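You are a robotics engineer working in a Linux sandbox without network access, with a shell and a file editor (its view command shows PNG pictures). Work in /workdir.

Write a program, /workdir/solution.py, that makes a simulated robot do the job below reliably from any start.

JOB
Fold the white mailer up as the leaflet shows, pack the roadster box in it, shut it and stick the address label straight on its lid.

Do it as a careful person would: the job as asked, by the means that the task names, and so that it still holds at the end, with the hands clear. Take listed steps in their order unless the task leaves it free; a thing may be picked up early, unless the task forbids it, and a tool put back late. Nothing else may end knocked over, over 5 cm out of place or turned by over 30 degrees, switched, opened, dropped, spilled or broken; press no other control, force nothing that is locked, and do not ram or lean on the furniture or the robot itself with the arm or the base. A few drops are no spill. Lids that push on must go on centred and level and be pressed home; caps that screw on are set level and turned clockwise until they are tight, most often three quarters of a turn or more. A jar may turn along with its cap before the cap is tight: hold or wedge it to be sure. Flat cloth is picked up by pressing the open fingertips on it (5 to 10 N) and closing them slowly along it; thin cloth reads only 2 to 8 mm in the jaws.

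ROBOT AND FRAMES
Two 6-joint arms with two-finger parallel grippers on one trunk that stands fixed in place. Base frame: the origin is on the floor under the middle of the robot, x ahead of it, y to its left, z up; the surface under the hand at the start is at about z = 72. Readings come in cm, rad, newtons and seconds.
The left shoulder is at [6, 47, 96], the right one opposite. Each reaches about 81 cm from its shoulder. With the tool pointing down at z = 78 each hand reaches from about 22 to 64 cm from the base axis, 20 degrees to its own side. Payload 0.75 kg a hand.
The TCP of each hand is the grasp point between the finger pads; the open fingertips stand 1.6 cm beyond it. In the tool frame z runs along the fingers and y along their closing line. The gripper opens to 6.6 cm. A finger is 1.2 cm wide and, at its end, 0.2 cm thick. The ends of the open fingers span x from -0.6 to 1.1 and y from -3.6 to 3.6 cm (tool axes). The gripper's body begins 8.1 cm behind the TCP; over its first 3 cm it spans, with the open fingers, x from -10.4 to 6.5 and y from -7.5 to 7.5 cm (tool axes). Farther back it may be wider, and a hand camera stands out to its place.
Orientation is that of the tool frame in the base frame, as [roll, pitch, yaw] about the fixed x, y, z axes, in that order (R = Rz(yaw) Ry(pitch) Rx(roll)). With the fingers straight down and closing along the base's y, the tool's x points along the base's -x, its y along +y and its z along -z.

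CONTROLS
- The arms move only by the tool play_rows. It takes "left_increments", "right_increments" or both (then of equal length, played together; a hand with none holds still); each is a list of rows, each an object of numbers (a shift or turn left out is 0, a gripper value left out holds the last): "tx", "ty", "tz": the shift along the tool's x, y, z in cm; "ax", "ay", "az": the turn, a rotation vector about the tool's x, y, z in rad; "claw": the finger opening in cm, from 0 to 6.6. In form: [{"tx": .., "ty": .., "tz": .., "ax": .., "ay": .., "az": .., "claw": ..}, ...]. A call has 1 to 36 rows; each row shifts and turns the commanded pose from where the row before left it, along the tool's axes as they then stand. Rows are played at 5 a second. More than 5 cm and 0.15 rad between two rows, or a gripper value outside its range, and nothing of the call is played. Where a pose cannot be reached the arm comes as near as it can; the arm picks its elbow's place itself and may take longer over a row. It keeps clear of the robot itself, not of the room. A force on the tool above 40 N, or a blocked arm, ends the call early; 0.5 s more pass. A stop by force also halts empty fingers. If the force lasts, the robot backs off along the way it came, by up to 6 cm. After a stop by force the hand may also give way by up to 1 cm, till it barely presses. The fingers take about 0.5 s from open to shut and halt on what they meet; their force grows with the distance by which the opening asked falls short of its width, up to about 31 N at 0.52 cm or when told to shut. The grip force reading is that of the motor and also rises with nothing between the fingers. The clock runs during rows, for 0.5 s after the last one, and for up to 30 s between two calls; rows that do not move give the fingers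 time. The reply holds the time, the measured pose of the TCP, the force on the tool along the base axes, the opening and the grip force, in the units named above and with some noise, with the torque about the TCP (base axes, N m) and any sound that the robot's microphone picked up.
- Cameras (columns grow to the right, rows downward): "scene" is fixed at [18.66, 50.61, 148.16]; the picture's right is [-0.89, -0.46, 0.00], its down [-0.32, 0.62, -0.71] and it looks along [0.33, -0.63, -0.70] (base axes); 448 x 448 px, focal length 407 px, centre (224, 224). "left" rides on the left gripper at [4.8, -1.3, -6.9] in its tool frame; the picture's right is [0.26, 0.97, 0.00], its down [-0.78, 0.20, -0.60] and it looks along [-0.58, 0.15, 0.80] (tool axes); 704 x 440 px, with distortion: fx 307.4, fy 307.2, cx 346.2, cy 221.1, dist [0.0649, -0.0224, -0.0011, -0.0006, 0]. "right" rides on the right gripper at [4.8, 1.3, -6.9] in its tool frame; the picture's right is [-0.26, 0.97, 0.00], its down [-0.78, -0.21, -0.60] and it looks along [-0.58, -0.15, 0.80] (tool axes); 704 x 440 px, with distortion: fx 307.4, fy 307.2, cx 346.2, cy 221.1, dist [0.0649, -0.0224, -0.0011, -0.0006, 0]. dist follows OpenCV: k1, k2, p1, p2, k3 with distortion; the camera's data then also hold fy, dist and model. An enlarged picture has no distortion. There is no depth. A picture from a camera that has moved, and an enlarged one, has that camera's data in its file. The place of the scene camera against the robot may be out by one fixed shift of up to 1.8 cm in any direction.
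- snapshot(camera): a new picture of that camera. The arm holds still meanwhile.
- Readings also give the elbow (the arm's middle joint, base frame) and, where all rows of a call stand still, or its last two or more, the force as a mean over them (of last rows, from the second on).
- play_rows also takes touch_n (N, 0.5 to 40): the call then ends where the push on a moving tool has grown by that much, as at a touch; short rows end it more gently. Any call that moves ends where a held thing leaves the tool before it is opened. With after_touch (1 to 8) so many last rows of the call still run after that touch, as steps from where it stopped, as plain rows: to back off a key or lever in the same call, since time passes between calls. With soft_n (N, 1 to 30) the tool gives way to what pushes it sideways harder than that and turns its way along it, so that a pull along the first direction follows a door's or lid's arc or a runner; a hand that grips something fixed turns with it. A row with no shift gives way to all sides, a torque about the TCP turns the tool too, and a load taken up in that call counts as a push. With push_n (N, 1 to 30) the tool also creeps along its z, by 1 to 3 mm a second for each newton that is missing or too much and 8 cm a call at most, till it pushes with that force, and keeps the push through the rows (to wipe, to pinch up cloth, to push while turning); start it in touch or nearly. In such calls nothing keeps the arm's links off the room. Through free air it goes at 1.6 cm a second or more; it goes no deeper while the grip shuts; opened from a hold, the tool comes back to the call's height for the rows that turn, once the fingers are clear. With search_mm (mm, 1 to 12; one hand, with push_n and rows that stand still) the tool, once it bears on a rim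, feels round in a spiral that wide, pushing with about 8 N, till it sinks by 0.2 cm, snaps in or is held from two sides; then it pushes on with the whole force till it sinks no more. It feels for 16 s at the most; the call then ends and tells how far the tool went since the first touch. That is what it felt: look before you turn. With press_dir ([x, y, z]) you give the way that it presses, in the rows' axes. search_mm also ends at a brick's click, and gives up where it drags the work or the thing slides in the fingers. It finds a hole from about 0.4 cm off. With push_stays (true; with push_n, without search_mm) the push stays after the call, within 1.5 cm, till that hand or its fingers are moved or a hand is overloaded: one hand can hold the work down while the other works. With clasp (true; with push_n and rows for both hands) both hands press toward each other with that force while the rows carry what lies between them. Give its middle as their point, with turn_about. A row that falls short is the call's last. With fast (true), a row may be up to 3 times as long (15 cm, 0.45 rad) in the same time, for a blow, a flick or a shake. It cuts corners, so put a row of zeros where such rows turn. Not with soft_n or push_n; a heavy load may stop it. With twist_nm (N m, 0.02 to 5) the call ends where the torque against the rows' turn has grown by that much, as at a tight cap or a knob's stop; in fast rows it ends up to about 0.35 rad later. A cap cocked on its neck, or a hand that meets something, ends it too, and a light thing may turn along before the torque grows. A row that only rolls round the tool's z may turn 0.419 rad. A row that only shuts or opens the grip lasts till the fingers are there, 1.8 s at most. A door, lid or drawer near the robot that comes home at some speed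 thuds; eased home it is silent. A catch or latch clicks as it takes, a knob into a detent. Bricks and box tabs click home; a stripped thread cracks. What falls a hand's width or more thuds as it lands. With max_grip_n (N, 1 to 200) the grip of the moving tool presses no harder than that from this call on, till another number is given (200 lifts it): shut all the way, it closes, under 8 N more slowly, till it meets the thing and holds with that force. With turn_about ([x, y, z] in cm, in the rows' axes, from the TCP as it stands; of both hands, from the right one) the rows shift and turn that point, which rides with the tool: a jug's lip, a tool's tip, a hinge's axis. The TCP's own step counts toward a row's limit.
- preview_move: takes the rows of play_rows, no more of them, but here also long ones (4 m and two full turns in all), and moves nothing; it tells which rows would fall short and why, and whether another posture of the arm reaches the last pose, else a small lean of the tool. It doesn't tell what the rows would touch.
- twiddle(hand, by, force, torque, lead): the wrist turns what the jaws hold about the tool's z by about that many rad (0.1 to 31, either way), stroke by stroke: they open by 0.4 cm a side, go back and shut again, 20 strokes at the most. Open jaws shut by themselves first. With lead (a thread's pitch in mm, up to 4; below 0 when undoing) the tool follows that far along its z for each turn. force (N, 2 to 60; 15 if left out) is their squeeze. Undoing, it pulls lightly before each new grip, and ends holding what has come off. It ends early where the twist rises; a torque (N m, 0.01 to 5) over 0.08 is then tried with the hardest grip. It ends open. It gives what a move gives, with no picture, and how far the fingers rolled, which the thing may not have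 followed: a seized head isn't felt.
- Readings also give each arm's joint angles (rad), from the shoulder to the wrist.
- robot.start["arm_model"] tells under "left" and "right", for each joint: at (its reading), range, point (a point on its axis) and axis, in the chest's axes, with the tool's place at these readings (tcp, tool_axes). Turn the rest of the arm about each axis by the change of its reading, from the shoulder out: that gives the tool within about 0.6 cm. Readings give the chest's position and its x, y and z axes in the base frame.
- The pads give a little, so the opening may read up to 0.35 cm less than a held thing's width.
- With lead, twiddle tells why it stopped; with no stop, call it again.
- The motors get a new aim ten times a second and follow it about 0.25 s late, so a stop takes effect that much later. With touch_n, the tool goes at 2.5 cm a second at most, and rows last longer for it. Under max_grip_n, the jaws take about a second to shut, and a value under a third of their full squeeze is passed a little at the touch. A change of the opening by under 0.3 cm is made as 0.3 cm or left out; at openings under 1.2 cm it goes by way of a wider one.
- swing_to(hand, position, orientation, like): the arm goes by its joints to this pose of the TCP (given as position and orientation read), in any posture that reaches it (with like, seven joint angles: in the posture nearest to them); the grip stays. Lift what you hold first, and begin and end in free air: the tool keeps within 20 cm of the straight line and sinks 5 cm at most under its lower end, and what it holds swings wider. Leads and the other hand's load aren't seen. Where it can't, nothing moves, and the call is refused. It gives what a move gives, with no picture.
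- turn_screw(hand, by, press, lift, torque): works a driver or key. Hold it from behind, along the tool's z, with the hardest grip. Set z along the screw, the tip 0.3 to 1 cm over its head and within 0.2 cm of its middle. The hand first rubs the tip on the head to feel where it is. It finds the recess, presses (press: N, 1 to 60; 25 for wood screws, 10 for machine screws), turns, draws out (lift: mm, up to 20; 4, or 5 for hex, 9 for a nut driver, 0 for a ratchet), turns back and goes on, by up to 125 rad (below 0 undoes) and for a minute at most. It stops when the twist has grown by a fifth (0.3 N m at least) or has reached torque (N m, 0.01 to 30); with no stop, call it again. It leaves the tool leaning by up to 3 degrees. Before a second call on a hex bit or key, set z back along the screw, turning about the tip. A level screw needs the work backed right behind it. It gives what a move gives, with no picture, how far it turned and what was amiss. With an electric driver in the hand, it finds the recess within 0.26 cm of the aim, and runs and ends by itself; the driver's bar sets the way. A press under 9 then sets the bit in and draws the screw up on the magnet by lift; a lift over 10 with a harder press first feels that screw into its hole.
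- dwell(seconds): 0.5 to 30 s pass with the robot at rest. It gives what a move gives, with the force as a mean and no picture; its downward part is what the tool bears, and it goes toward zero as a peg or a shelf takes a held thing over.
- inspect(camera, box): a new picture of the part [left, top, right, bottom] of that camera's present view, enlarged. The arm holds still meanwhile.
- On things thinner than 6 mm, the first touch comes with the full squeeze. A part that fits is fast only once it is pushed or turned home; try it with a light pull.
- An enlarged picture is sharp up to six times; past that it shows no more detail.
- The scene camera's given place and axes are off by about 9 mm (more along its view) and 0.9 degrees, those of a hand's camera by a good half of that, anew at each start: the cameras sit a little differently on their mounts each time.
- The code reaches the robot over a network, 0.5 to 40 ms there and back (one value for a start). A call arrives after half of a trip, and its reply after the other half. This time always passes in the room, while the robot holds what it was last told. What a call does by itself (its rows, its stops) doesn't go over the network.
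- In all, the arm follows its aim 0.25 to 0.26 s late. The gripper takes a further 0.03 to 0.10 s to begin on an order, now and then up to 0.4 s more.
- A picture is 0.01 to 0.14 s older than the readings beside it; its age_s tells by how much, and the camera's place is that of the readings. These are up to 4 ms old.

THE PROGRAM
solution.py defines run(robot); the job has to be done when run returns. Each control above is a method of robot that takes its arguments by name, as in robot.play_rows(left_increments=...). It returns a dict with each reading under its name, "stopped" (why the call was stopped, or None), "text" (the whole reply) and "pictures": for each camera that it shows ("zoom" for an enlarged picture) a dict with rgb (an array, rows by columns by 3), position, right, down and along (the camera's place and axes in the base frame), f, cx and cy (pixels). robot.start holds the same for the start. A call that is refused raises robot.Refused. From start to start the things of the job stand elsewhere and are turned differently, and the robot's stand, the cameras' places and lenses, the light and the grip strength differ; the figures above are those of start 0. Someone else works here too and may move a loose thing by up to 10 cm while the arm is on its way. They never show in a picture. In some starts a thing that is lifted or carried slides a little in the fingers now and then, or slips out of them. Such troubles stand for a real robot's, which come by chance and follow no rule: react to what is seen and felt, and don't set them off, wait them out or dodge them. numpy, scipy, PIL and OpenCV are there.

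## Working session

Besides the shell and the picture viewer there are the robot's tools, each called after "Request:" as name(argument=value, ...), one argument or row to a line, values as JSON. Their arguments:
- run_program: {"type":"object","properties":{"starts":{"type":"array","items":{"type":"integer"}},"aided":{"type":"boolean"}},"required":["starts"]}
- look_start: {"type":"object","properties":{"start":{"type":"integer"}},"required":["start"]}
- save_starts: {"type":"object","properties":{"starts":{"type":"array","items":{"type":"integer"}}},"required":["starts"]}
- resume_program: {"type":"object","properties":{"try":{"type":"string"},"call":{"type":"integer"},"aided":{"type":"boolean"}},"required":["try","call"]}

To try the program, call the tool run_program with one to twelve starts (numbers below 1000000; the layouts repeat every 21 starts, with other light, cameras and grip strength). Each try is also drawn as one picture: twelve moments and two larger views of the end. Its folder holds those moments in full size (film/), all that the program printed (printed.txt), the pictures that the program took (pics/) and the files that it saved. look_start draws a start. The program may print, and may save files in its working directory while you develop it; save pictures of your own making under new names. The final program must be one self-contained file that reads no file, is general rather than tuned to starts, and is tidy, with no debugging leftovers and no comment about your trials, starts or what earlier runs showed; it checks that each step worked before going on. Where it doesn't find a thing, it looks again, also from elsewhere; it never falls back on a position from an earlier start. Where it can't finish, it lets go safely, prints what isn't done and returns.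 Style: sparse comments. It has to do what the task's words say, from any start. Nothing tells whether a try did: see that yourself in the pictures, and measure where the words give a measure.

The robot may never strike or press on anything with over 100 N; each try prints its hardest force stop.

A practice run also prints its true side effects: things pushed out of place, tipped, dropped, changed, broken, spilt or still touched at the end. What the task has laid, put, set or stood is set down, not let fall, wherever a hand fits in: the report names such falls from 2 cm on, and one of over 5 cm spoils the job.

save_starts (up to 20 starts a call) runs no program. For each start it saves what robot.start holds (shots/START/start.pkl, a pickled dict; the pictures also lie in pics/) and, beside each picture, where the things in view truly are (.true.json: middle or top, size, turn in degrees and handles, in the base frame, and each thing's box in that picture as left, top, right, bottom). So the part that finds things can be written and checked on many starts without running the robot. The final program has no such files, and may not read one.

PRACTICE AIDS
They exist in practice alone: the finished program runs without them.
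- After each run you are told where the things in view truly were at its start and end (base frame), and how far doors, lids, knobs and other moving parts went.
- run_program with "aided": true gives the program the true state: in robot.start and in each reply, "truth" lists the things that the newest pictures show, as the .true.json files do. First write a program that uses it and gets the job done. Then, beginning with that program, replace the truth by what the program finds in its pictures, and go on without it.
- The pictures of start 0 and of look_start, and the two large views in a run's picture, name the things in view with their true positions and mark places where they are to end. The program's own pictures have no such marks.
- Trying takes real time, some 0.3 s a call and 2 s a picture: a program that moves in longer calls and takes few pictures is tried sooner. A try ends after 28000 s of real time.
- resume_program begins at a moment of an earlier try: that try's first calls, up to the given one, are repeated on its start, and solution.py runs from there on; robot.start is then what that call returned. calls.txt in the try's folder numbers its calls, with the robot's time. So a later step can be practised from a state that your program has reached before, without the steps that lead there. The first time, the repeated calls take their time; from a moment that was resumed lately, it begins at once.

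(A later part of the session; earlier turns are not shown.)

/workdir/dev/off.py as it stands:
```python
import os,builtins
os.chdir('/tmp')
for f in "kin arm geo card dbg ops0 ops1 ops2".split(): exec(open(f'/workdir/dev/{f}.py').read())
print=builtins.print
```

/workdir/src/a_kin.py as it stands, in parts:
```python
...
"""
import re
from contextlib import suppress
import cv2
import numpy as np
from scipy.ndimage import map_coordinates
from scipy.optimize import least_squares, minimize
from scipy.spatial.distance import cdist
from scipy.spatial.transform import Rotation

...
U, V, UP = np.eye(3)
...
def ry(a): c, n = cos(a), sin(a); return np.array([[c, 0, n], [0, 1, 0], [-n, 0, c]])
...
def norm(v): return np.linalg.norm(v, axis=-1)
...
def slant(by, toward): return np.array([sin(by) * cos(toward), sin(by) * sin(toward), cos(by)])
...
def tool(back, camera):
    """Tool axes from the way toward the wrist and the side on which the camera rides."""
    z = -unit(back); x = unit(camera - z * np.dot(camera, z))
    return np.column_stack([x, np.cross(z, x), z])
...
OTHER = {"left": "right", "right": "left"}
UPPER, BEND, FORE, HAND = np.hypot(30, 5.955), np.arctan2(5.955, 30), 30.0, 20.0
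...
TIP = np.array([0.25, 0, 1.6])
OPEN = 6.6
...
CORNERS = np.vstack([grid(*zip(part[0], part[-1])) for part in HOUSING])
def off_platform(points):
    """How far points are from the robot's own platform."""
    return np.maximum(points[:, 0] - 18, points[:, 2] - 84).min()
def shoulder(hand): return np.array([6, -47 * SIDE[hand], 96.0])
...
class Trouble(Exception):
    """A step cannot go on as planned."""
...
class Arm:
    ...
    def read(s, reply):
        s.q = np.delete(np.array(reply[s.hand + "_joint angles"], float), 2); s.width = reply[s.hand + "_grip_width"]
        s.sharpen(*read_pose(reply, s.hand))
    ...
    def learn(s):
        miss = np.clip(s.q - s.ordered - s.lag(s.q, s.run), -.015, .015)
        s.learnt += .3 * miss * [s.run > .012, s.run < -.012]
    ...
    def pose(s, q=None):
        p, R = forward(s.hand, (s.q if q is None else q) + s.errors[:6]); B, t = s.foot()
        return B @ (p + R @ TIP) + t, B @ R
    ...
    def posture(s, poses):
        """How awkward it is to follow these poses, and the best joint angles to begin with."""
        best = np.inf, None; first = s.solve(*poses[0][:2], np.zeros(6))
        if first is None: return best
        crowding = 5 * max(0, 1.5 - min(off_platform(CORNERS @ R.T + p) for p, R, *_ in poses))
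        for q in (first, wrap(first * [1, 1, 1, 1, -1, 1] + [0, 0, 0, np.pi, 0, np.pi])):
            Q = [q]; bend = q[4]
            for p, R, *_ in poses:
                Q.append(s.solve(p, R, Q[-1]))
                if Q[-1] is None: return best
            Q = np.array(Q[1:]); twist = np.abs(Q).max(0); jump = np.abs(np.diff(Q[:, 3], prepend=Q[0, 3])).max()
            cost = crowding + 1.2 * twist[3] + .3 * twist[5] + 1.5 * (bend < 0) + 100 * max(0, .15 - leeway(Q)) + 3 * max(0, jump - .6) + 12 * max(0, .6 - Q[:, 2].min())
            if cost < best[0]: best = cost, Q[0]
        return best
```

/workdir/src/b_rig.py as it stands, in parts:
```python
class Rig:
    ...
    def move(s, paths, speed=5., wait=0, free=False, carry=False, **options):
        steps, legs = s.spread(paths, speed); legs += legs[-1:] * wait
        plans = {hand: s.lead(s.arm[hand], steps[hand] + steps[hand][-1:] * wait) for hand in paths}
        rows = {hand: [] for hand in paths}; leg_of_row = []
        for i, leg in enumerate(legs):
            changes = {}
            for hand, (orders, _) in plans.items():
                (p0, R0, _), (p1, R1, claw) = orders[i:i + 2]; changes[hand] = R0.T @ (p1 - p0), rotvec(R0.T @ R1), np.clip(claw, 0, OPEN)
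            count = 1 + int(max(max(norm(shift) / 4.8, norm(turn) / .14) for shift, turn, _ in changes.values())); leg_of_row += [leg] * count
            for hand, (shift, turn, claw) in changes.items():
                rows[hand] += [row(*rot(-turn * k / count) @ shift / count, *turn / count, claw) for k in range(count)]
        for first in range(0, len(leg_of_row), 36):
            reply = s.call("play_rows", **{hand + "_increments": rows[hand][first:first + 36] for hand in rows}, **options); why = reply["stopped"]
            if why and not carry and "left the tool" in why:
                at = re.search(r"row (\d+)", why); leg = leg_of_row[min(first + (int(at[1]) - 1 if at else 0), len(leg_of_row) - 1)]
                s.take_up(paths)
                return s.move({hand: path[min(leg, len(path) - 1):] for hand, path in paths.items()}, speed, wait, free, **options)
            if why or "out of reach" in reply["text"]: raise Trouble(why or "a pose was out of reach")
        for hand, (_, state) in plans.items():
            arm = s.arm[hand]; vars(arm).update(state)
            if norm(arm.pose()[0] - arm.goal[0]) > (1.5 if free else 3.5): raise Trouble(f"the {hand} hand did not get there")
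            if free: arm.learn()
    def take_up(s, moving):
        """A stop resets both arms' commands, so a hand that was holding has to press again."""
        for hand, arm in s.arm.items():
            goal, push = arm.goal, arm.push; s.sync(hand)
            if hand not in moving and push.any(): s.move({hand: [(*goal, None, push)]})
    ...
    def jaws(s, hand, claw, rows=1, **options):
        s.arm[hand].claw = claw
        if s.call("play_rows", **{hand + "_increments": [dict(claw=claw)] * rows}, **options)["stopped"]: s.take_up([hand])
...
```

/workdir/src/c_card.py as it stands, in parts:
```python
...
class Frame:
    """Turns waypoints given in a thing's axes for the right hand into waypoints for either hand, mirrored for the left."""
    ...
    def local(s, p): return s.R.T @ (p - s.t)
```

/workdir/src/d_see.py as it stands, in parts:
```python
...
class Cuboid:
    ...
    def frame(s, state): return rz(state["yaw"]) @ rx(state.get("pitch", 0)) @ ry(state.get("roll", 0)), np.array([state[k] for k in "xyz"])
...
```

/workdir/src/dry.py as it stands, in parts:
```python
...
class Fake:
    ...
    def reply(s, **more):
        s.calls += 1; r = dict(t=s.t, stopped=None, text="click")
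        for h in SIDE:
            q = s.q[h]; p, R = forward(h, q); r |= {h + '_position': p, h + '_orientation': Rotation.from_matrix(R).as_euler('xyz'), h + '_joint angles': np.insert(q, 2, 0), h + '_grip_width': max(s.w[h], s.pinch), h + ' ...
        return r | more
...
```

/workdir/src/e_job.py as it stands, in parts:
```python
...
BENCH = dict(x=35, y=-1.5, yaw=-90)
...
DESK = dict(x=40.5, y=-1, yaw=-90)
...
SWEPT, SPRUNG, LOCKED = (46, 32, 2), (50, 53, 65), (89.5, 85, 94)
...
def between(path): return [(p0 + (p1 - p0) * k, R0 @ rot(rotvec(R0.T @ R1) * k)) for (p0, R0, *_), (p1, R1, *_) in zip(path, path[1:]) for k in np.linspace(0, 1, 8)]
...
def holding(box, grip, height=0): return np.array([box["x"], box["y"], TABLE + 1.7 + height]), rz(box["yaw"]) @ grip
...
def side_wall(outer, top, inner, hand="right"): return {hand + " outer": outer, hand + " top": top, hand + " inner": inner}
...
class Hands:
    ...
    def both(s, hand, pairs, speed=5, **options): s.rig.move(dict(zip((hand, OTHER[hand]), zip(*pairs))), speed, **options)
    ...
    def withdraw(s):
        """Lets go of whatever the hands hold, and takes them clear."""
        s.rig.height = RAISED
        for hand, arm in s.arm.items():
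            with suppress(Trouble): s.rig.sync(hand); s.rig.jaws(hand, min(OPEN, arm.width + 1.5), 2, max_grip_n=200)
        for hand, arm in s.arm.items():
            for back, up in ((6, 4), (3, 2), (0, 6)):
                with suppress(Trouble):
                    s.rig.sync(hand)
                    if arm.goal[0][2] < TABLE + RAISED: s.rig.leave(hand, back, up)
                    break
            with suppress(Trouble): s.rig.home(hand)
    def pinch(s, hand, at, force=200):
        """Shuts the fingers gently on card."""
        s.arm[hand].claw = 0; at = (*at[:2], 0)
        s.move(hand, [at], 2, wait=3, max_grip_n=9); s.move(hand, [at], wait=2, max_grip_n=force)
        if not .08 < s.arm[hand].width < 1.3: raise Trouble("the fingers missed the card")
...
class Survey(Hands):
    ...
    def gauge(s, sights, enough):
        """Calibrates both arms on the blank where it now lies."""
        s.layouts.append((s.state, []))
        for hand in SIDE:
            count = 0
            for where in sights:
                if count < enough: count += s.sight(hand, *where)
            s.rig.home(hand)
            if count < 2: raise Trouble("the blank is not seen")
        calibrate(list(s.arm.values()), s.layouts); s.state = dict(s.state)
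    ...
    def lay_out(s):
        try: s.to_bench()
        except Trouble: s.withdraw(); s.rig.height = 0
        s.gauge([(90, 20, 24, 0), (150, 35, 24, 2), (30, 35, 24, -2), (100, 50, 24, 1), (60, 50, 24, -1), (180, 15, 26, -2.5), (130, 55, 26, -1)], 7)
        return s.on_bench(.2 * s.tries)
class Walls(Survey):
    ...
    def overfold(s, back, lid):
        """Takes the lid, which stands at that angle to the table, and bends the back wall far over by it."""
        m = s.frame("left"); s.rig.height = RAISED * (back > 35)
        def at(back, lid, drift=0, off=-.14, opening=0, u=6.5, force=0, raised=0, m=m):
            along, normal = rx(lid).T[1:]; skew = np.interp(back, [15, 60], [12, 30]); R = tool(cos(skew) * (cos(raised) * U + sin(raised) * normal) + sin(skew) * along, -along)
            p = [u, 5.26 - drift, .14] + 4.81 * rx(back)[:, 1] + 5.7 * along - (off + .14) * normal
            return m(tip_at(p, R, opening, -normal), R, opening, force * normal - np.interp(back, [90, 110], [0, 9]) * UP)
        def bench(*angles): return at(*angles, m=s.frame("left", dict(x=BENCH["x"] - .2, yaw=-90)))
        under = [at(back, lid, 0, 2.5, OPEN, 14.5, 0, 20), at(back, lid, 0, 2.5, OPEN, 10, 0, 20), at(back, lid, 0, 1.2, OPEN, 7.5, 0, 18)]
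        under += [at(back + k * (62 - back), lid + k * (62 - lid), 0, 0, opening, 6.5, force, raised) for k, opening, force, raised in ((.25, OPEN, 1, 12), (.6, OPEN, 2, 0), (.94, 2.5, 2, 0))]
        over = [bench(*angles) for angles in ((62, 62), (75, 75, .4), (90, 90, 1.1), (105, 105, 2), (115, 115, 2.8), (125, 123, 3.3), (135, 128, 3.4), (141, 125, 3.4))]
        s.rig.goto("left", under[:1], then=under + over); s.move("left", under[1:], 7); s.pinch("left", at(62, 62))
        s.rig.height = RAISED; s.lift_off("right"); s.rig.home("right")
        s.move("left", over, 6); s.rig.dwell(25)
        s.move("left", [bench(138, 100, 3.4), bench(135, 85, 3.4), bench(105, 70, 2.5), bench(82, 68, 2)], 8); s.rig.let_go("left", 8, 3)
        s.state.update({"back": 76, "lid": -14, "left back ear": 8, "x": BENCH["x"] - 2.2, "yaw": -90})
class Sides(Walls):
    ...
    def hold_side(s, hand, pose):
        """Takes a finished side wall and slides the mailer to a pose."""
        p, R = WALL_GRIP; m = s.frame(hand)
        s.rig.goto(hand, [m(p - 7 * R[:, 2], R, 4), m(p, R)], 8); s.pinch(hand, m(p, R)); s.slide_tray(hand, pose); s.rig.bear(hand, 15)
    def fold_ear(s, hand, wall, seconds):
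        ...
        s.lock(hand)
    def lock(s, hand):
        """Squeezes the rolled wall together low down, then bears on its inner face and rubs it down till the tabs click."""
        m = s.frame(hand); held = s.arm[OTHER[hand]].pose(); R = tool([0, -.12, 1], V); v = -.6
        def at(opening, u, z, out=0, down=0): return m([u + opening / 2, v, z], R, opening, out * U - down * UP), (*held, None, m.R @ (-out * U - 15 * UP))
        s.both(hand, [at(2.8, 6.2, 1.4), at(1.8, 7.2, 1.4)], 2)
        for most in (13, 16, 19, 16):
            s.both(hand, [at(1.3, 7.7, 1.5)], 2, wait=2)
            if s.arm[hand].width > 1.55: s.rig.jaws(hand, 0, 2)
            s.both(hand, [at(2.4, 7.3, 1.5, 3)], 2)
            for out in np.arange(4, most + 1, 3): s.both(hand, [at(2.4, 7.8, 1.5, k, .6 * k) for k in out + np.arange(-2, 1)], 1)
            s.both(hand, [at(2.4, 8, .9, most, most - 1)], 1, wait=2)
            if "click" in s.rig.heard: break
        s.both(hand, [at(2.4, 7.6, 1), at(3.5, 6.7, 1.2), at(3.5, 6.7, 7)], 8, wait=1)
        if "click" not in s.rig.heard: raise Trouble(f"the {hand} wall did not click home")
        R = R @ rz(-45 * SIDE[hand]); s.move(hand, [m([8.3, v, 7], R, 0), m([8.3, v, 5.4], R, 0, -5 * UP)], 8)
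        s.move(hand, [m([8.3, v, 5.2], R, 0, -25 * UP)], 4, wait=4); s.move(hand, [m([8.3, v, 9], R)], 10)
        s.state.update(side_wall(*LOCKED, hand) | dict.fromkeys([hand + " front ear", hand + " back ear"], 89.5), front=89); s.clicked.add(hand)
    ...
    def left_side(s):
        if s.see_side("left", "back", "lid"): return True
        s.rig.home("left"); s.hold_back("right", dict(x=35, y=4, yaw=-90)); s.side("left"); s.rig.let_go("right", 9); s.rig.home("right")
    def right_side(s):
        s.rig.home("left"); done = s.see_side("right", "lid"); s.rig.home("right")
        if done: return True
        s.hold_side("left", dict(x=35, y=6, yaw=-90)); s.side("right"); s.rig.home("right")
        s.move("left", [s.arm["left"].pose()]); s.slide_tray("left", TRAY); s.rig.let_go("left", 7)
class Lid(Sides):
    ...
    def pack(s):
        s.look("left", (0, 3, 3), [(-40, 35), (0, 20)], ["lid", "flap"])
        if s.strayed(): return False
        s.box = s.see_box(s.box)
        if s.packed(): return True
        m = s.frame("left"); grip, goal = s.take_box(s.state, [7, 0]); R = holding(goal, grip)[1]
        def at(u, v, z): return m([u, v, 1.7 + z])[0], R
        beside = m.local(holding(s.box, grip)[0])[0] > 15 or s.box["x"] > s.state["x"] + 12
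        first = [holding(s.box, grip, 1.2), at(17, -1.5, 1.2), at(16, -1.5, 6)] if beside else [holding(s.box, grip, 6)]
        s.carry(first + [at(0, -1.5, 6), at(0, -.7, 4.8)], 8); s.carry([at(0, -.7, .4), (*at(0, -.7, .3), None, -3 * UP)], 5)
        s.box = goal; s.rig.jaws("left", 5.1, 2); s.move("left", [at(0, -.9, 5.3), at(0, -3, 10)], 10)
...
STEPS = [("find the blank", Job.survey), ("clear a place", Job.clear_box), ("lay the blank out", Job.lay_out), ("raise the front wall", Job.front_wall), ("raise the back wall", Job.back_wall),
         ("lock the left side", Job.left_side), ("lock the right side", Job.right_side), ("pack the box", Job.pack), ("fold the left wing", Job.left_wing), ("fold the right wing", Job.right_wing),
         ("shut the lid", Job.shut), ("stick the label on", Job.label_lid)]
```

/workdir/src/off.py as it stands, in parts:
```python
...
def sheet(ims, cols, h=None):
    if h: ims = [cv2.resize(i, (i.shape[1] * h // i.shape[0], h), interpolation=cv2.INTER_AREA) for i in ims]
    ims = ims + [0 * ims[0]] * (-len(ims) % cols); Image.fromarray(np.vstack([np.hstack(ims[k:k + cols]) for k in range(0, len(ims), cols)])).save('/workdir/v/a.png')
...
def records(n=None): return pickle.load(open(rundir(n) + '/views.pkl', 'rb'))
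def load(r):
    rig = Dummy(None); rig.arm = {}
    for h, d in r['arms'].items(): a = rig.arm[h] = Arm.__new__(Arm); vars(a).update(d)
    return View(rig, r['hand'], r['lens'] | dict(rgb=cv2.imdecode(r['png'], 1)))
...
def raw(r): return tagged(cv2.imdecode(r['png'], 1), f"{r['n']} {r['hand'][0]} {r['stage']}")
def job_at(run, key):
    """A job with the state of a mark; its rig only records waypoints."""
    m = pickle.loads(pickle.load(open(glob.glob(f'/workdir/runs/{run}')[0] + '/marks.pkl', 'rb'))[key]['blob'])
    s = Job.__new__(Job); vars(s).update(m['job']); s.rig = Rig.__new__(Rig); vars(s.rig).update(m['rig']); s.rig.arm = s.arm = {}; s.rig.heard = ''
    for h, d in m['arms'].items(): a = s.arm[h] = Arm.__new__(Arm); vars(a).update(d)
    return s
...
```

View /workdir/v/a.png

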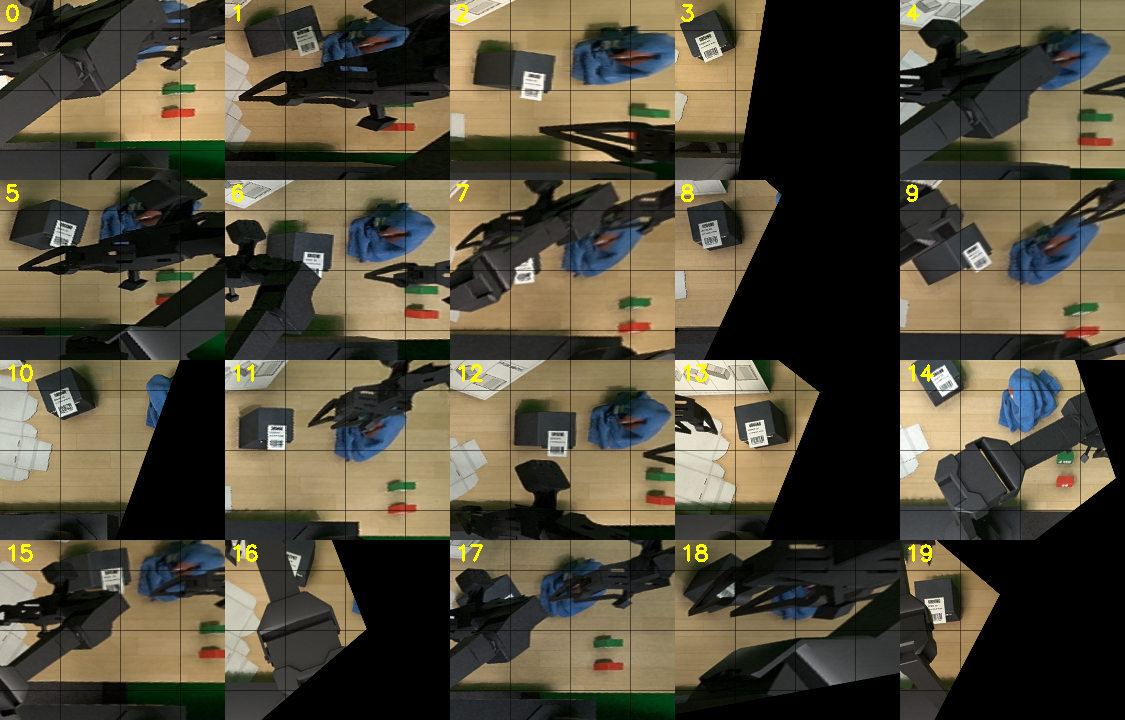

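```bash
cd /workdir/src; cp e_job.py ../dev/e_job_132.py; python3 - <<'E'
import re
def sub(f, a, b, n=1):
    t = open(f).read(); assert t.count(a) >= 1, (f, a); open(f, 'w').write(t.replace(a, b) if n == 0 else t.replace(a, b, n))
def body(f, name, new):
    t = open(f).read(); m = re.search(r'^    def %s\(.*?(?=^    def |^class |^STEPS|\Z)' % name, t, re.S | re.M); open(f, 'w').write(t[:m.start()] + new.lstrip('\n') + t[m.end():])
open('/workdir/src/ed.py', 'w').write('''import re
def sub(f, a, b, n=1):
    t = open(f).read(); assert t.count(a) >= 1, (f, a); open(f, 'w').write(t.replace(a, b) if n == 0 else t.replace(a, b, n))
def body(f, name, new):
    t = open(f).read(); m = re.search(r'^    def %s\\(.*?(?=^    def |^class |^STEPS|^def |\\Z)' % name, t, re.S | re.M); open(f, 'w').write(t[:m.start()] + new.lstrip('\\n') + t[m.end():])
A, B, S, J = 'a_kin.py', 'b_rig.py', 'd_see.py', 'e_job.py'
''')
J = 'e_job.py'
sub('a_kin.py', "np.maximum(points[:, 0] - 18, points[:, 2] - 84)", "np.maximum(points[:, 0] - 18.5, points[:, 2] - 84)")
sub('a_kin.py', """        crowding = 5 * max(0, 1.5 - min(off_platform(CORNERS @ R.T + p) for p, R, *_ in poses))
""", """        crowding = 5 * max(0, 1.5 - min(off_platform(CORNERS @ R.T + p) for p, R, *_ in poses))
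        crowding += max(0, 19 - min(norm((p - (HAND + TIP[2]) * R[:, 2] - shoulder(s.hand))[:2]) for p, R, *_ in poses))
""")
sub('b_rig.py', """            if why or "out of reach" in reply["text"]: raise Trouble(why or "a pose was out of reach")
        for hand, (_, state) in plans.items():
            arm = s.arm[hand]; vars(arm).update(state)
            if norm(arm.pose()[0] - arm.goal[0]) > (1.5 if free else 3.5): raise Trouble(f"the {hand} hand did not get there")
            if free: arm.learn()
""", """            short += map(float, re.findall(r"short by ([\\d.]+) cm", reply["text"]))
            if why or max(short, default=0) > 1.5: raise Trouble(why or "a pose was out of reach")
        for hand, (_, state) in plans.items():
            arm = s.arm[hand]; vars(arm).update(state)
            if norm(arm.pose()[0] - arm.goal[0]) > (1.5 if free else 3.5): raise Trouble(f"the {hand} hand did not get there")
            if free and not short: arm.learn()
        if short: s.take_up(paths)
""")
sub('b_rig.py', "rows = {hand: [] for hand in paths}; leg_of_row = []", "rows = {hand: [] for hand in paths}; leg_of_row = []; short = []")
sub(J, "s.rig.jaws(hand, min(OPEN, arm.width + 1.5), 2, max_grip_n=200)", "s.rig.jaws(hand, np.clip(arm.width + 1.5, 4, OPEN), 2, max_grip_n=200)")
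sub(J, "((6, 4), (3, 2), (0, 6))", "((10, 2), (7, 2), (3, 4), (0, 6))")
sub(J, """        s.layouts.append((s.state, []))
""", """        s.layouts.append((s.state, [])); s.rig.height = 0
""")
sub(J, "except Trouble: s.withdraw(); s.rig.height = 0", "except Trouble: s.withdraw()")
sub(J, 'dict(x=BENCH["x"] - .2, yaw=-90)', 'dict(x=BENCH["x"] + .8, yaw=-90)')
sub(J, '"x": BENCH["x"] - 2.2', '"x": BENCH["x"] - 1.2')
sub(J, 'dict(x=35, y=4, yaw=-90)', 'dict(x=35.5, y=4, yaw=-93)')
sub(J, 'dict(x=35, y=6, yaw=-90)', 'dict(x=35.5, y=6, yaw=-86)')
sub(J, "[m(p - 7 * R[:, 2], R, 4), m(p, R)], 8); s.pinch(hand, m(p, R)); s.slide_tray", "[m(p - 7 * R[:, 2], R, 3), m(p, R)], 8); s.pinch(hand, m(p, R)); s.slide_tray")
sub(J, "[holding(s.box, grip, 1.2), at(17, -1.5, 1.2), at(16, -1.5, 6)]", "[holding(s.box, grip, 1.2), at(20, 6, 1.2), at(16, -3.2, 1.2), at(16, -3.2, 6)]")
sub(J, "first + [at(0, -1.5, 6), at(0, -.7, 4.8)]", "first + [at(0, -3.2, 6), at(0, -1.5, 6), at(0, -.7, 4.8)]")
body(J, 'lock', '''
    def lock(s, hand):
        """Squeezes the rolled wall flat, then eases off while rubbing its inner face down, till its tabs drop into the slots."""
        m = s.frame(hand); arm = s.arm[hand]; held = s.arm[OTHER[hand]].pose(); R = tool([0, -.12, 1], V); v = -.6
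        def at(opening, u, z, out=0, down=0): return m([u + opening / 2, v, z], R, opening, out * U - down * UP), (*held, None, m.R @ (-out * U - 15 * UP))
        s.both(hand, [at(2.8, 6.2, 1.4), at(1.8, 7.2, 1.4)], 2); s.both(hand, [at(1.3, 7.7, 1.5)], 2, wait=2)
        face = m.local(arm.pose()[0])[0] + arm.width / 2 - .95; s.both(hand, [at(2.4, face - .7, 1.5)], 3)
        for seconds, force in STROKES:
            if "click" in s.rig.heard: break
            s.both(hand, [at(2.4, face - .7, 3)], 3); s.both(hand, [at(2.4, face, 2.8, force)], 2)
            s.both(hand, [at(2.4, face - .7, 1, 0, 4)], 1.9 / seconds)
        s.both(hand, [at(3.5, 6.7, 1.2), at(3.5, 6.7, 8)], 8, wait=1)
        if "click" not in s.rig.heard: raise Trouble(f"the {hand} wall did not click home")
        s.state.update(side_wall(*LOCKED, hand) | dict.fromkeys([hand + " front ear", hand + " back ear"], 89.5), front=89); s.clicked.add(hand)
''')
sub(J, 'LEVEL = ', 'STROKES = ((6, 11), (7, 11), (7, 8), (7, 14), (6, 11), (7, 8), (7, 14), (7, 11))\nLEVEL = ')
E
cat > /tmp/a.py <<'E'
exec(open('off.py').read())
s = job_at('130_start7', 'label_lid'); LAY = pickle.load(open('/workdir/dev/lay.pkl', 'rb')); lid = Frame(DESK, 'right'); top = 4.85
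for n in list(LAY) + [(39, -47, -85), (39, -40, -100), (39, -35, -60), (59, -48, -125), (59,-33,-127)]:
    L = LAY[n]['address label'] if n in LAY else dict(centre=n, yaw=n[2]); m = Frame(dict(x=L['centre'][0], y=L['centre'][1], yaw=L['yaw']), 'right'); p = np.array([0, -3, 7.5]); out = []
    for camera, skew in ((-1, 0), (1, 0), (1, 20), (1, 35), (1, 50), (1, 60), (-1, -25), (-1, -45)):
        R, Q = (tool(slant(a, -90), camera * U) @ ry(-skew * camera) for a in (65, 45)); assert skew <= 0 or R[0, 2] < 0
        path = [m(p - 3.5 * R[:, 2], R, 2.5), m(p, R)]; over = between([m(p + 9 * UP, R), lid([2.1, -.3, top + 12], Q), lid([2.1, -2.6, top + 1.2], Q), lid([2.1, -5.5, top + 1.6], Q)])
        out.append(s.arm['right'].posture(path + over)[0])
    print(n, L['centre'][:2], L['yaw'], np.round(out, 1))
E
python3 /tmp/a.py
```

```text
0 [51.1, -34.1] -127.0 [4.5 2.  2.8 3.2 2.4 2.7 4.5 inf]
1 [55.3, -39.5] -72.0 [ 4.8 25.   5.2  4.6  3.8  3.9  4.7  inf]
2 [41.4, -34.8] -98.0 [ 7.6  3.3 13.3 14.4 10.5  6.4  4.7  inf]
3 [51.1, -35.5] -67.0 [ 4.8 25.   5.1  4.5  3.8  3.9  4.7  inf]
4 [41.1, -39.3] -119.0 [ 7.5  2.4  9.6 21.7 28.8 24.4  4.6  inf]
5 [48.8, -32.7] -107.0 [4.6 2.6 3.6 3.2 2.5 2.9 4.6 inf]
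6 [40.6, -40.8] -95.0 [14.3 10.2 17.  13.1  8.6  5.9  5.9  inf]
7 [39.6, -34.6] -83.0 [13.6 13.2 17.3 10.8  5.5  4.3  9.7  inf]
8 [52.9, -34.6] -79.0 [ 4.7 10.   4.8  3.6  3.5  3.7  4.7  inf]
9 [44.6, -39.5] -57.0 [ 5.9 26.   5.4  5.2  4.2  4.2 14.8  inf]
10 [53.9, -44.5] -69.0 [ 5.1 25.2  5.4  5.   4.   4.1  4.7  inf]
11 [46.2, -38.1] -91.0 [6.5 5.4 8.1 3.2 3.4 3.6 4.7 inf]
12 [43.4, -47.8] -92.0 [12.  27.9  8.5  5.4  3.8  4.   6.1  inf]
13 [44.1, -47.3] -79.0 [10.  30.2  5.   4.4  4.   4.2  9.7  inf]
14 [58.7, -35.1] -58.0 [ 5.3 25.4  5.8  5.4  4.  13.2  4.7  inf]
15 [55.8, -44.5] -83.0 [ 4.7 25.   4.9  4.1  3.7  3.8  4.7  inf]
16 [54.7, -40.7] -107.0 [4.6 3.1 4.8 3.2 2.9 3.2 4.6 inf]
17 [46.9, -38.4] -56.0 [ 5.1 25.3  5.5  5.3  4.1  4.2  7.8  inf]
18 [52.7, -31.3] -125.0 [4.5 2.  2.8 3.2 2.4 2.6 4.5 inf]
19 [43.2, -33.8] -84.0 [8.1 6.9 9.8 4.7 3.5 3.7 5.  inf]
(39, -47, -85) (39, -47) -85 [25.  39.6 15.3 10.4  8.3  5.8 16.7  inf]
(39, -40, -100) (39, -40) -100 [13.1 11.5 23.3 22.6 18.  15.3  8.9  inf]
(39, -35, -60) (39, -35) -60 [13.  41.5 10.1  4.7  4.1  4.2 16.9  inf]
(59, -48, -125) (59, -48) -125 [4.6 2.6 3.6 3.2 2.5 2.8 4.5 inf]
(59, -33, -127) (59, -33) -127 [4.5 1.9 2.8 3.2 2.4 2.6 4.5 inf]
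```

```bash
cd /workdir/src; grep -n "^def \|^class \|^    def \|^[A-Z_]* = " d_see.py | cut -c1-170; sed -n '/^def refine/,/^def [a-z_]*(.*):$/p' d_see.py | head -30; sed -n '/^def papery/,$p' d_see.py | head -60
```

```text
3:DIRECTIONS = 12
4:class View:
6:    def __init__(s, rig, hand, picture):
22:    def project(s, points):
27:    def pixel(s, at): return np.clip(np.rint(at[..., 1]).astype(int), 0, s.free.shape[0] - 1), np.clip(np.rint(at[..., 0]).astype(int), 0, s.free.shape[1] - 1)
28:    def trace(s, points, tangents):
33:    def support(s, slack):
40:    def snap(s, points, tangents, weights, reach):
50:    def paleness(s):
55:    def border(s, image, points, tangents, reach):
60:    def flatten(s, image, z, xs, ys):
64:def outline_bits(outline, step=.5):
70:class Mailer:
72:    def __init__(s):
85:    def frames(s, state):
88:    def edges(s, state):
91:    def shown(s, state, eye):
107:MAILER = Mailer()
108:def evidence(shape, state, views, slack=1):
115:def slide_over(shape, state, views, reach, turn, step, slack):
127:def refine(shape, state, doubts, views, reaches=(4, 3, 2, 1.5, 1.5), masks=None):
142:RESTS = dict(front=(0, 96), back=(0, 96), lid=(-27, 93), flap=(-6, 96), ear=(-27, 96), wing=(-6, 108), outer=(0, 90), top=(0, 96), inner=(0, 99))
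143:def scan(state, name, views):
147:def fit_mailer(state, views, unsure, others, reach):
162:def best_match(score, xs, ys, patches, yaws):
174:FLAT = dict.fromkeys(CREASES, 0.)
175:def find_blank(view):
180:def sight_blank(view, state):
183:    def misses(change):
198:ERROR_SIZES = np.r_[np.radians([2, 2, 2, 4, 3, 3]), [.6] * 3, np.radians([.6] * 3), [.35] * 3, np.radians([.6] * 3)]
199:def calibrate(arms, layouts):
201:    def misses(x):
217:class Cuboid:
219:    def __init__(s, size):
227:    def frame(s, state): return rz(state["yaw"]) @ rx(state.get("pitch", 0)) @ ry(state.get("roll", 0)), np.array([state[k] for k in "xyz"])
228:    def edges(s, state):
231:    def shown(s, state, eye):
234:    def overlap(s, state, view, mask):
240:def rectangle(u, v, far=None): return [(-u, -v), (u, -v), (u, far or v), (-u, far or v)]
241:def filled(mask, gap):
246:def gaudy(view):
250:def find_box(view, floor=TABLE):
259:def papery(view):
264:def find_label(view, z=TABLE + 7.5):
def refine(shape, state, doubts, views, reaches=(4, 3, 2, 1.5, 1.5), masks=None):
    """Fits the named parts of a state to the edges nearby, or to the borders of masks; doubts tells how far off each may be."""
    names = list(doubts); scale = np.array(list(doubts.values()), float); first = np.array([state[name] for name in names]); state = dict(state)
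    for reach in reaches:
        points, tangents = shape.edges(state); nudged = np.array([shape.edges(state | {name: state[name] + .01 * doubts[name]})[0] for name in names]); terms = []
        for k, view in enumerate(views):
            weights = shape.shown(state, view.eye); live = weights > 0; at = view.project(points[live])
            goal, normals, weights = view.border(masks[k], points[live], tangents[live], reach) if masks else view.snap(points[live], tangents[live], weights[live], reach)
            terms.append((((view.project(nudged[:, live]) - at) * normals).sum(2).T / .01, ((goal - at) * normals).sum(1), weights))
        slopes, misses, weights = map(np.concatenate, zip(*terms)); off = ([state[name] for name in names] - first) / scale; step = 0 * off
        for _ in range(4):
            trust = weights / (1 + (2 * (misses - slopes @ step) / reach) ** 2) / 4
            step = np.linalg.solve(slopes.T * trust @ slopes + np.eye(len(names)), slopes.T @ (trust * misses) - off)
        state.update(zip(names, first + (off + step) * scale))
    return state
RESTS = dict(front=(0, 96), back=(0, 96), lid=(-27, 93), flap=(-6, 96), ear=(-27, 96), wing=(-6, 108), outer=(0, 90), top=(0, 96), inner=(0, 99))
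def scan(state, name, views):
def papery(view):
    """1 where a pixel has the label's white, print included, -1 where the feeder's dark grey, and -0.4 elsewhere."""
    red, _, blue = cv2.split(cv2.GaussianBlur(view.rgb, (0, 0), .7) + 2); bright = np.percentile(red[view.free], 85)
    tint = np.percentile((blue / red)[view.free & (red > .5 * bright)], 15)
    return view.free * np.where(filled((blue > 1.22 * tint * red) & (red > .55 * bright), 7), 1, np.where(red < .5 * bright, -1, -.4))
def find_label(view, z=TABLE + 7.5):
    xs, ys = np.arange(20, 72, .3), np.arange(-66, -10, .3); mask = papery(view)
    _, pose = best_match(view.flatten(mask, z, xs, ys), xs, ys, [(rectangle(4.8, 1.8, 9), 0, -1), (rectangle(3, 4), .6, -.5), (rectangle(3, 4), 0, 1)], range(-180, 180, 6))
    state = refine(LABEL, pose | dict(z=z), dict(x=2, y=2, yaw=15), [view], (15, 10, 8, 6), [mask])
    return state if LABEL.overlap(state, view, mask) > .75 else None
```

```bash
cd /workdir/src; sed -n '3,63p;162,173p;217,258p' d_see.py
```

```text
DIRECTIONS = 12
class View:
    """A hand camera's picture with its place, what the robot hides in it, and its edges by direction."""
    def __init__(s, rig, hand, picture):
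        s.arm = rig.arm[hand]; s.q = s.arm.q; s.lens = picture; s.eye, s.axes = s.arm.camera(s.q)
        s.rgb = picture["rgb"].astype(np.float32); hidden = np.zeros(s.rgb.shape[:2], np.uint8); other = rig.arm[OTHER[hand]]
        for part in s.arm.parts(s.q, s.arm.width)[:2] + other.parts(other.q, other.width):
            part = part[(part - s.eye) @ s.axes[:, 2] > 1.5]
            if len(part): cv2.fillConvexPoly(hidden, cv2.convexHull(np.int32(s.project(part))), 1)
        hidden[:1] = hidden[-1:] = hidden[:, :1] = hidden[:, -1:] = 1
        s.free = cv2.distanceTransform(1 - hidden, cv2.DIST_L2, 3) > 7
        light = cv2.GaussianBlur(np.log(s.rgb + 15), (0, 0), .7); light = 2 * light - light.mean(2, keepdims=True)
        x, y = np.meshgrid(*[np.arange(-5., 6)] * 2); edges = []; mean = np.full((1, 3), 1 / 3)
        for a in np.arange(DIRECTIONS) * 180 / DIRECTIONS:
            line = np.exp(-(x * cos(a) + y * sin(a)) ** 2 / .5 - (y * cos(a) - x * sin(a)) ** 2 / 18); line[line < .05] = 0
            smooth = cv2.filter2D(light, -1, line / line.sum()); sobel = np.outer([1, 2, 1], [-1, 0, 1]) / 8
            across, along = [cv2.sqrt(cv2.transform(cv2.filter2D(smooth, -1, sobel * cos(b) + sobel.T * sin(b)) ** 2, mean)) for b in (a, a + 90)]
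            edge = np.maximum(0, across - along / 2); edges.append(np.maximum(0, edge - .6 * cv2.blur(edge, (13, 13))))
        s.edges = np.array(edges); s.supports = {}
    def project(s, points):
        d = (points - s.eye) @ s.axes; depth = np.maximum(d[..., 2], .5); x, y = d[..., 0] / depth, d[..., 1] / depth
        k1, k2, p1, p2, _ = s.lens["dist"]; r2 = np.minimum(x * x + y * y, 2); k = 1 + k1 * r2 + k2 * r2 * r2
        x, y = x * k + 2 * p1 * x * y + p2 * (r2 + 2 * x * x), y * k + p1 * (r2 + 2 * y * y) + 2 * p2 * x * y
        return np.clip(np.stack([s.lens["f"] * x + s.lens["cx"], s.lens["fy"] * y + s.lens["cy"]], -1) - .5, -9000, 9000)
    def pixel(s, at): return np.clip(np.rint(at[..., 1]).astype(int), 0, s.free.shape[0] - 1), np.clip(np.rint(at[..., 0]).astype(int), 0, s.free.shape[1] - 1)
    def trace(s, points, tangents):
        """Where bits of edge lie in the picture, their normals, direction bins and lengths in pixels."""
        at = s.project(points); step = s.project(points + tangents / 2) - s.project(points - tangents / 2); length = norm(step) + 1e-9
        bins = np.rint(np.arctan2(step[..., 0], -step[..., 1]) / np.pi * DIRECTIONS).astype(int) % DIRECTIONS
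        return at, step[..., ::-1] * [-1, 1] / length[..., None], bins, np.minimum(length, 8) * s.free[s.pixel(at)]
    def support(s, slack):
        """How much more of an edge there is within so many pixels than chance would give."""
        if slack not in s.supports:
            disc = cv2.getStructuringElement(cv2.MORPH_ELLIPSE, (2 * slack + 1,) * 2)
            near = [cv2.GaussianBlur(cv2.dilate(e ** 2 / (e ** 2 + .025 ** 2), disc), (0, 0), .4 + slack / 2) for e in s.edges]
            s.supports[slack] = np.array([n - .25 - .5 * cv2.blur(n, (41, 41)) for n in near])
        return s.supports[slack]
    def snap(s, points, tangents, weights, reach):
        """The likeliest edge across each bit of edge: its place, the normal and a weight."""
        at, normals, bins, lengths = s.trace(points, tangents); offsets = np.arange(-2 * reach, 2 * reach + .1, .5); each = np.arange(len(at))
        line = at[:, None] + offsets[:, None] * normals[:, None]
        found = map_coordinates(s.edges, [bins[:, None] + 0 * offsets, line[..., 1], line[..., 0]], order=1) * s.free[s.pixel(line)]
        before, here, after = found[:, :-2], found[:, 1:-1], found[:, 2:]
        merit = here / (here + .04) * (here >= before) * (here > after) * np.exp(-(offsets[1:-1] / reach) ** 2 / 2); best = merit.argmax(1)
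        before, here, after = before[each, best], here[each, best], after[each, best]
        offset = offsets[best + 1] + np.clip((after - before) / (2 * here - before - after + 1e-9), -1, 1) / 4
        return at + offset[:, None] * normals, normals, weights * lengths / 8 * (merit.max(1) > 0) * here ** 2 / (here ** 2 + .025 ** 2)
    def paleness(s):
        """1 where a lit pixel has the colour of card, -1 where that of the table, 0 where it cannot be told."""
        rgb = cv2.GaussianBlur(s.rgb, (0, 0), 1.2) + 5; blue = np.log(rgb[..., 2] / rgb[..., 0])
        lit = s.free & (rgb[..., 0] > .5 * np.percentile(rgb[s.free, 0], 85)); wood, card = np.percentile(blue[lit], [7, 93])
        return lit * np.clip(5 * (blue - (wood + card) / 2) / max(.3, card - wood), -1, 1)
    def border(s, image, points, tangents, reach):
        """Like snap, for where an image turns from 1 inside an outline to -1 outside."""
        at, normals, _, lengths = s.trace(points, tangents); offsets = np.arange(-reach, reach + 1)
        total = np.cumsum(image[s.pixel(at[:, None] + offsets[:, None] * normals[:, None])], 1); peak = total.max(1)
        return at + (offsets[total.argmax(1), None] + .5) * normals, normals, lengths / 8 * np.clip(np.minimum(peak, peak - total[:, -1]) / 5 - .4, 0, 1)
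    def flatten(s, image, z, xs, ys):
        """An image of the picture's size laid on a level plane; 0 where the plane is not seen."""
        at = s.project(grid(xs, ys, [z])).reshape(len(xs), len(ys), 2)
        return np.float32((image * s.free)[s.pixel(at)])
def best_match(score, xs, ys, patches, yaws):
    """Where weighted outlines fit a score map best, as the share of a perfect fit and the pose."""
    step = xs[1] - xs[0]; half = int(max(norm(np.array(outline)).max() + rim for outline, rim, _ in patches) / step) + 1; best = -1, None
    for yaw in yaws:
        pattern = np.zeros((2 * half + 1,) * 2, np.float32)
        for outline, rim, weight in patches:
            corners = [np.int32(np.rint(((np.array(outline) @ rz(yaw)[:2, :2].T)[:, ::-1] / step + half) * 16))]
            cv2.fillPoly(pattern, corners, weight, shift=4)
            if rim: cv2.polylines(pattern, corners, True, weight, int(2 * rim / step), shift=4)
        fit = cv2.filter2D(score, -1, pattern, borderType=cv2.BORDER_CONSTANT) / np.abs(pattern).sum(); i, j = np.unravel_index(fit.argmax(), fit.shape)
        if fit[i, j] > best[0]: best = fit[i, j], dict(x=xs[i], y=ys[j], yaw=yaw)
    return best
class Cuboid:
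    """The outline of a box whose state holds x, y, yaw and the height z of its middle."""
    def __init__(s, size):
        s.half = np.array(size) / 2; bits = []
        for axis, side in grid([0, 1, 2], [-1, 1]):
            axes = np.roll(np.eye(3), -axis - 1, 0) * [[1], [side], [side]]; a, b, c = np.abs(axes) @ s.half
            if not a * b: continue
            points, along = outline_bits([(-a, -b), (a, -b), (a, b), (-a, b)], .25)
            bits.append(np.stack([points + c * UP, along, 0 * along + UP, np.cross(unit(along), UP)]) @ axes)
        s.points, s.along, s.faces, s.beside = np.concatenate(bits, 1)
    def frame(s, state): return rz(state["yaw"]) @ rx(state.get("pitch", 0)) @ ry(state.get("roll", 0)), np.array([state[k] for k in "xyz"])
    def edges(s, state):
        R, t = s.frame(state)
        return s.points @ R.T + t, s.along @ R.T
    def shown(s, state, eye):
        R, t = s.frame(state); toward = R.T @ (eye - t) - s.points
        return 1. * ((toward * s.faces).sum(1) > 0) * (((toward * s.beside).sum(1) < 0) | (s.half[2] == 0))
    def overlap(s, state, view, mask):
        """How well the outline and a mask agree, from 0 to 1."""
        inside = cv2.fillConvexPoly(np.zeros(mask.shape, np.uint8), cv2.convexHull(np.int32(view.project(s.edges(state)[0]))), 1)
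        around = (cv2.dilate(inside, np.ones((17, 17))) > 0) & view.free; inside = inside > 0; mask = mask > 0
        return (inside & mask & around).sum() / max(1, ((inside | mask) & around).sum(), .7 * inside.sum())
BOX, BOX_TOP, LABEL = Cuboid([10, 4.4, 3.4]), Cuboid([10, 4.4, 0]), Cuboid([6, 8, 0])
def rectangle(u, v, far=None): return [(-u, -v), (u, -v), (u, far or v), (-u, far or v)]
def filled(mask, gap):
    mask = cv2.morphologyEx(np.uint8(mask), cv2.MORPH_CLOSE, cv2.getStructuringElement(cv2.MORPH_ELLIPSE, (gap, gap)))
    for contour in cv2.findContours(mask, cv2.RETR_LIST, cv2.CHAIN_APPROX_SIMPLE)[0]:
        if cv2.contourArea(contour, True) > 0 and cv2.contourArea(contour) < 900: cv2.drawContours(mask, [contour], 0, 1, -1)
    return mask
def gaudy(view):
    """1 where a pixel has the box's yellow, red or blue, and -1 elsewhere."""
    red, green, blue = cv2.split(cv2.GaussianBlur(view.rgb, (0, 0), .8) + 2)
    return view.free * (2. * filled(((blue < .33 * red) | (green < .5 * red) | (blue > 1.5 * red + 5)) & (green < 1.05 * np.maximum(red, blue)), 5) - 1)
def find_box(view, floor=TABLE):
    """The box's sides show their colours in some lights only, so its top alone is tried too."""
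    xs, ys = np.arange(15, 68, .4), np.arange(-30, 52, .4); mask = gaudy(view); fits = []
    _, pose = best_match(view.flatten(mask, floor + 3.4, xs, ys), xs, ys, [(rectangle(6, 3.4), 1.5, -.5), (rectangle(6, 3.4), 0, 0), (rectangle(5, 2.2), 0, 1)], range(0, 180, 10))
    for shape in (BOX, BOX_TOP):
        state = refine(shape, pose | dict(z=floor + 3.4 - shape.half[2]), dict(x=2, y=2, yaw=20), [view], (25, 20, 12, 8, 6), [mask])
        fits.append((shape.overlap(state, view, mask), state))
    share, state = max(fits, key=lambda fit: fit[0])
    return state if share > .7 else None
```

```bash
cd /workdir/runs; grep -H "label u" */log.txt | tail -12 | cut -c1-120
```

```text
131_start3/log.txt:  label u 39.20 v 16.72 z 7.50 yaw 22 lid -15 flap -0
132_start3/log.txt:  label u 38.70 v 16.80 z 7.50 yaw 23 lid -15 flap -0
```

```bash
cd /workdir/runs; grep -l "label" */log.txt | tr '\n' ' '; grep -H -i "label" 0*/log.txt 1[01]*/log.txt 12*/log.txt | cut -c1-150 | tail -12
```

```text
025_start8/log.txt 094_start8/log.txt 096_start8/log.txt 097_start8/log.txt 098_start8/log.txt 120_start5/log.txt 121_start9/log.txt 127_start9/log.txt 128_start9/log.txt 129_start9/log.txt 130_start6/log.txt 130_start7/log.txt 131_start3/log.txt 132_start3/log.txt 120_start5/log.txt:     568 label_lid r [29.9 13.8 16.6] e[0.1 -0.1 -0.1] w0.0 
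120_start5/log.txt:     572 label_lid r [2.1 -0.4 12.7] e[0. -0.1 -0.1] w0.0 
120_start5/log.txt:     573 label_lid r [2.2 -0.5 10.7] e[0.1 -0.2 -0.2] w0.0 
120_start5/log.txt:     574 label_lid r [2.2 -2.5 6. ] e[0.1 0.1 -0. ] w0.0 x=34.8
120_start5/log.txt:     575 label_lid l [-2.1 2.1 5.5] e[-0. -0.3 0.2] w0.0 
120_start5/log.txt:     576 label_lid r [2.2 -2.7 6.1] e[0.1 -0.1 -0.1] w1.4 
120_start5/log.txt:     577 label_lid r [2.4 -4.1 6.2] e[0.3 -1.5 -0. ] w1.4 
120_start5/log.txt:STOPPED move:201 < move:1036 < move:624 < label_lid:950 < <lambda>:1074 Trouble('a pose was out of reach')
121_start9/log.txt:== label_lid @586 sim 825 real 943 cpu 42
127_start9/log.txt:== label_lid @586 sim 823 real 52 cpu 5
128_start9/log.txt:== label_lid @591 sim 828 real 59 cpu 4
129_start9/log.txt:== label_lid @591 sim 828 real 59 cpu 4
```

```bash
cd /workdir/runs; grep -h -i "label\|==" 09[678]_start8/log.txt | cut -c1-150 | tail -12; ls 098_start8 098_start8/pics | tr '\n' ' '
```

```text
    label [1.99 0.27 5.4 ] -91.0 3 [76.8, 77.9]
    label [2.   0.17 5.  ] -91.0 3 [76.7, 77.2]
    label [2.   0.17 5.  ] -91.0 3 [76.7, 77.2]
    label [2.   0.17 5.  ] -91.0 3 [76.7, 77.2]
    label [2.   0.17 5.  ] -91.0 3 [76.7, 77.2]
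    label [2.   0.17 5.  ] -91.0 3 [76.7, 77.2]
    label [2.   0.17 5.  ] -91.0 3 [76.7, 77.2]
    label [2.   0.17 5.  ] -91.0 3 [76.7, 77.2]
    label [2.   0.17 4.9 ] -91.0 3 [76.7, 77.2]
    label [2.   0.17 4.9 ] -91.0 3 [76.7, 77.1]
    label [1.9  0.17 4.9 ] -91.0 3 [76.7, 77.1]
== fin @457
098_start8: calls.txt d000.png d001.png d002.png d003.png d004.png d005.png d006.png d007.png d008.png d009.png d010.png d011.png d012.png d013.png d014.png d015.png d016.png d017.png data.pkl film film.png log.txt marks.pkl pics printed.txt solution.py  098_start8/pics: 482_left.json 482_left.png 489_left.json 489_left.png 491_left.json 491_left.png 493_left.json 493_left.png 495_left.json 495_left.png 497_left.json 497_left.png 499_left.json 499_left.png 501_left.json 501_left.png 503_left.json 503_left.png 505_left.json 505_left.png 507_left.json 507_left.png 509_left.json 509_left.png 511_left.json 511_left.png 514_left.json 514_left.png 516_left.json 516_left.png 518_left.json 518_left.png 520_left.json 520_left.png 522_left.json 522_left.png 526_zoom.json 526_zoom.png 
```

```bash
cd /workdir/src; python3 - <<'E'
exec(open('off.py').read())
d='/workdir/runs/098_start8/pics/'
a=cv2.imread(d+'522_left.png')[...,::-1]; b=cv2.imread(d+'526_zoom.png')[...,::-1]
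r=[r for r in records('130_start7') if r['stage']=='label_lid'][:6]
sheet([np.hstack([cv2.resize(b,(440,440)),np.zeros((440,264,3),np.uint8)])]+[raw(x) for x in (r[3],r[4],r[5])],2,330)
E
```

```text
(no output)
```

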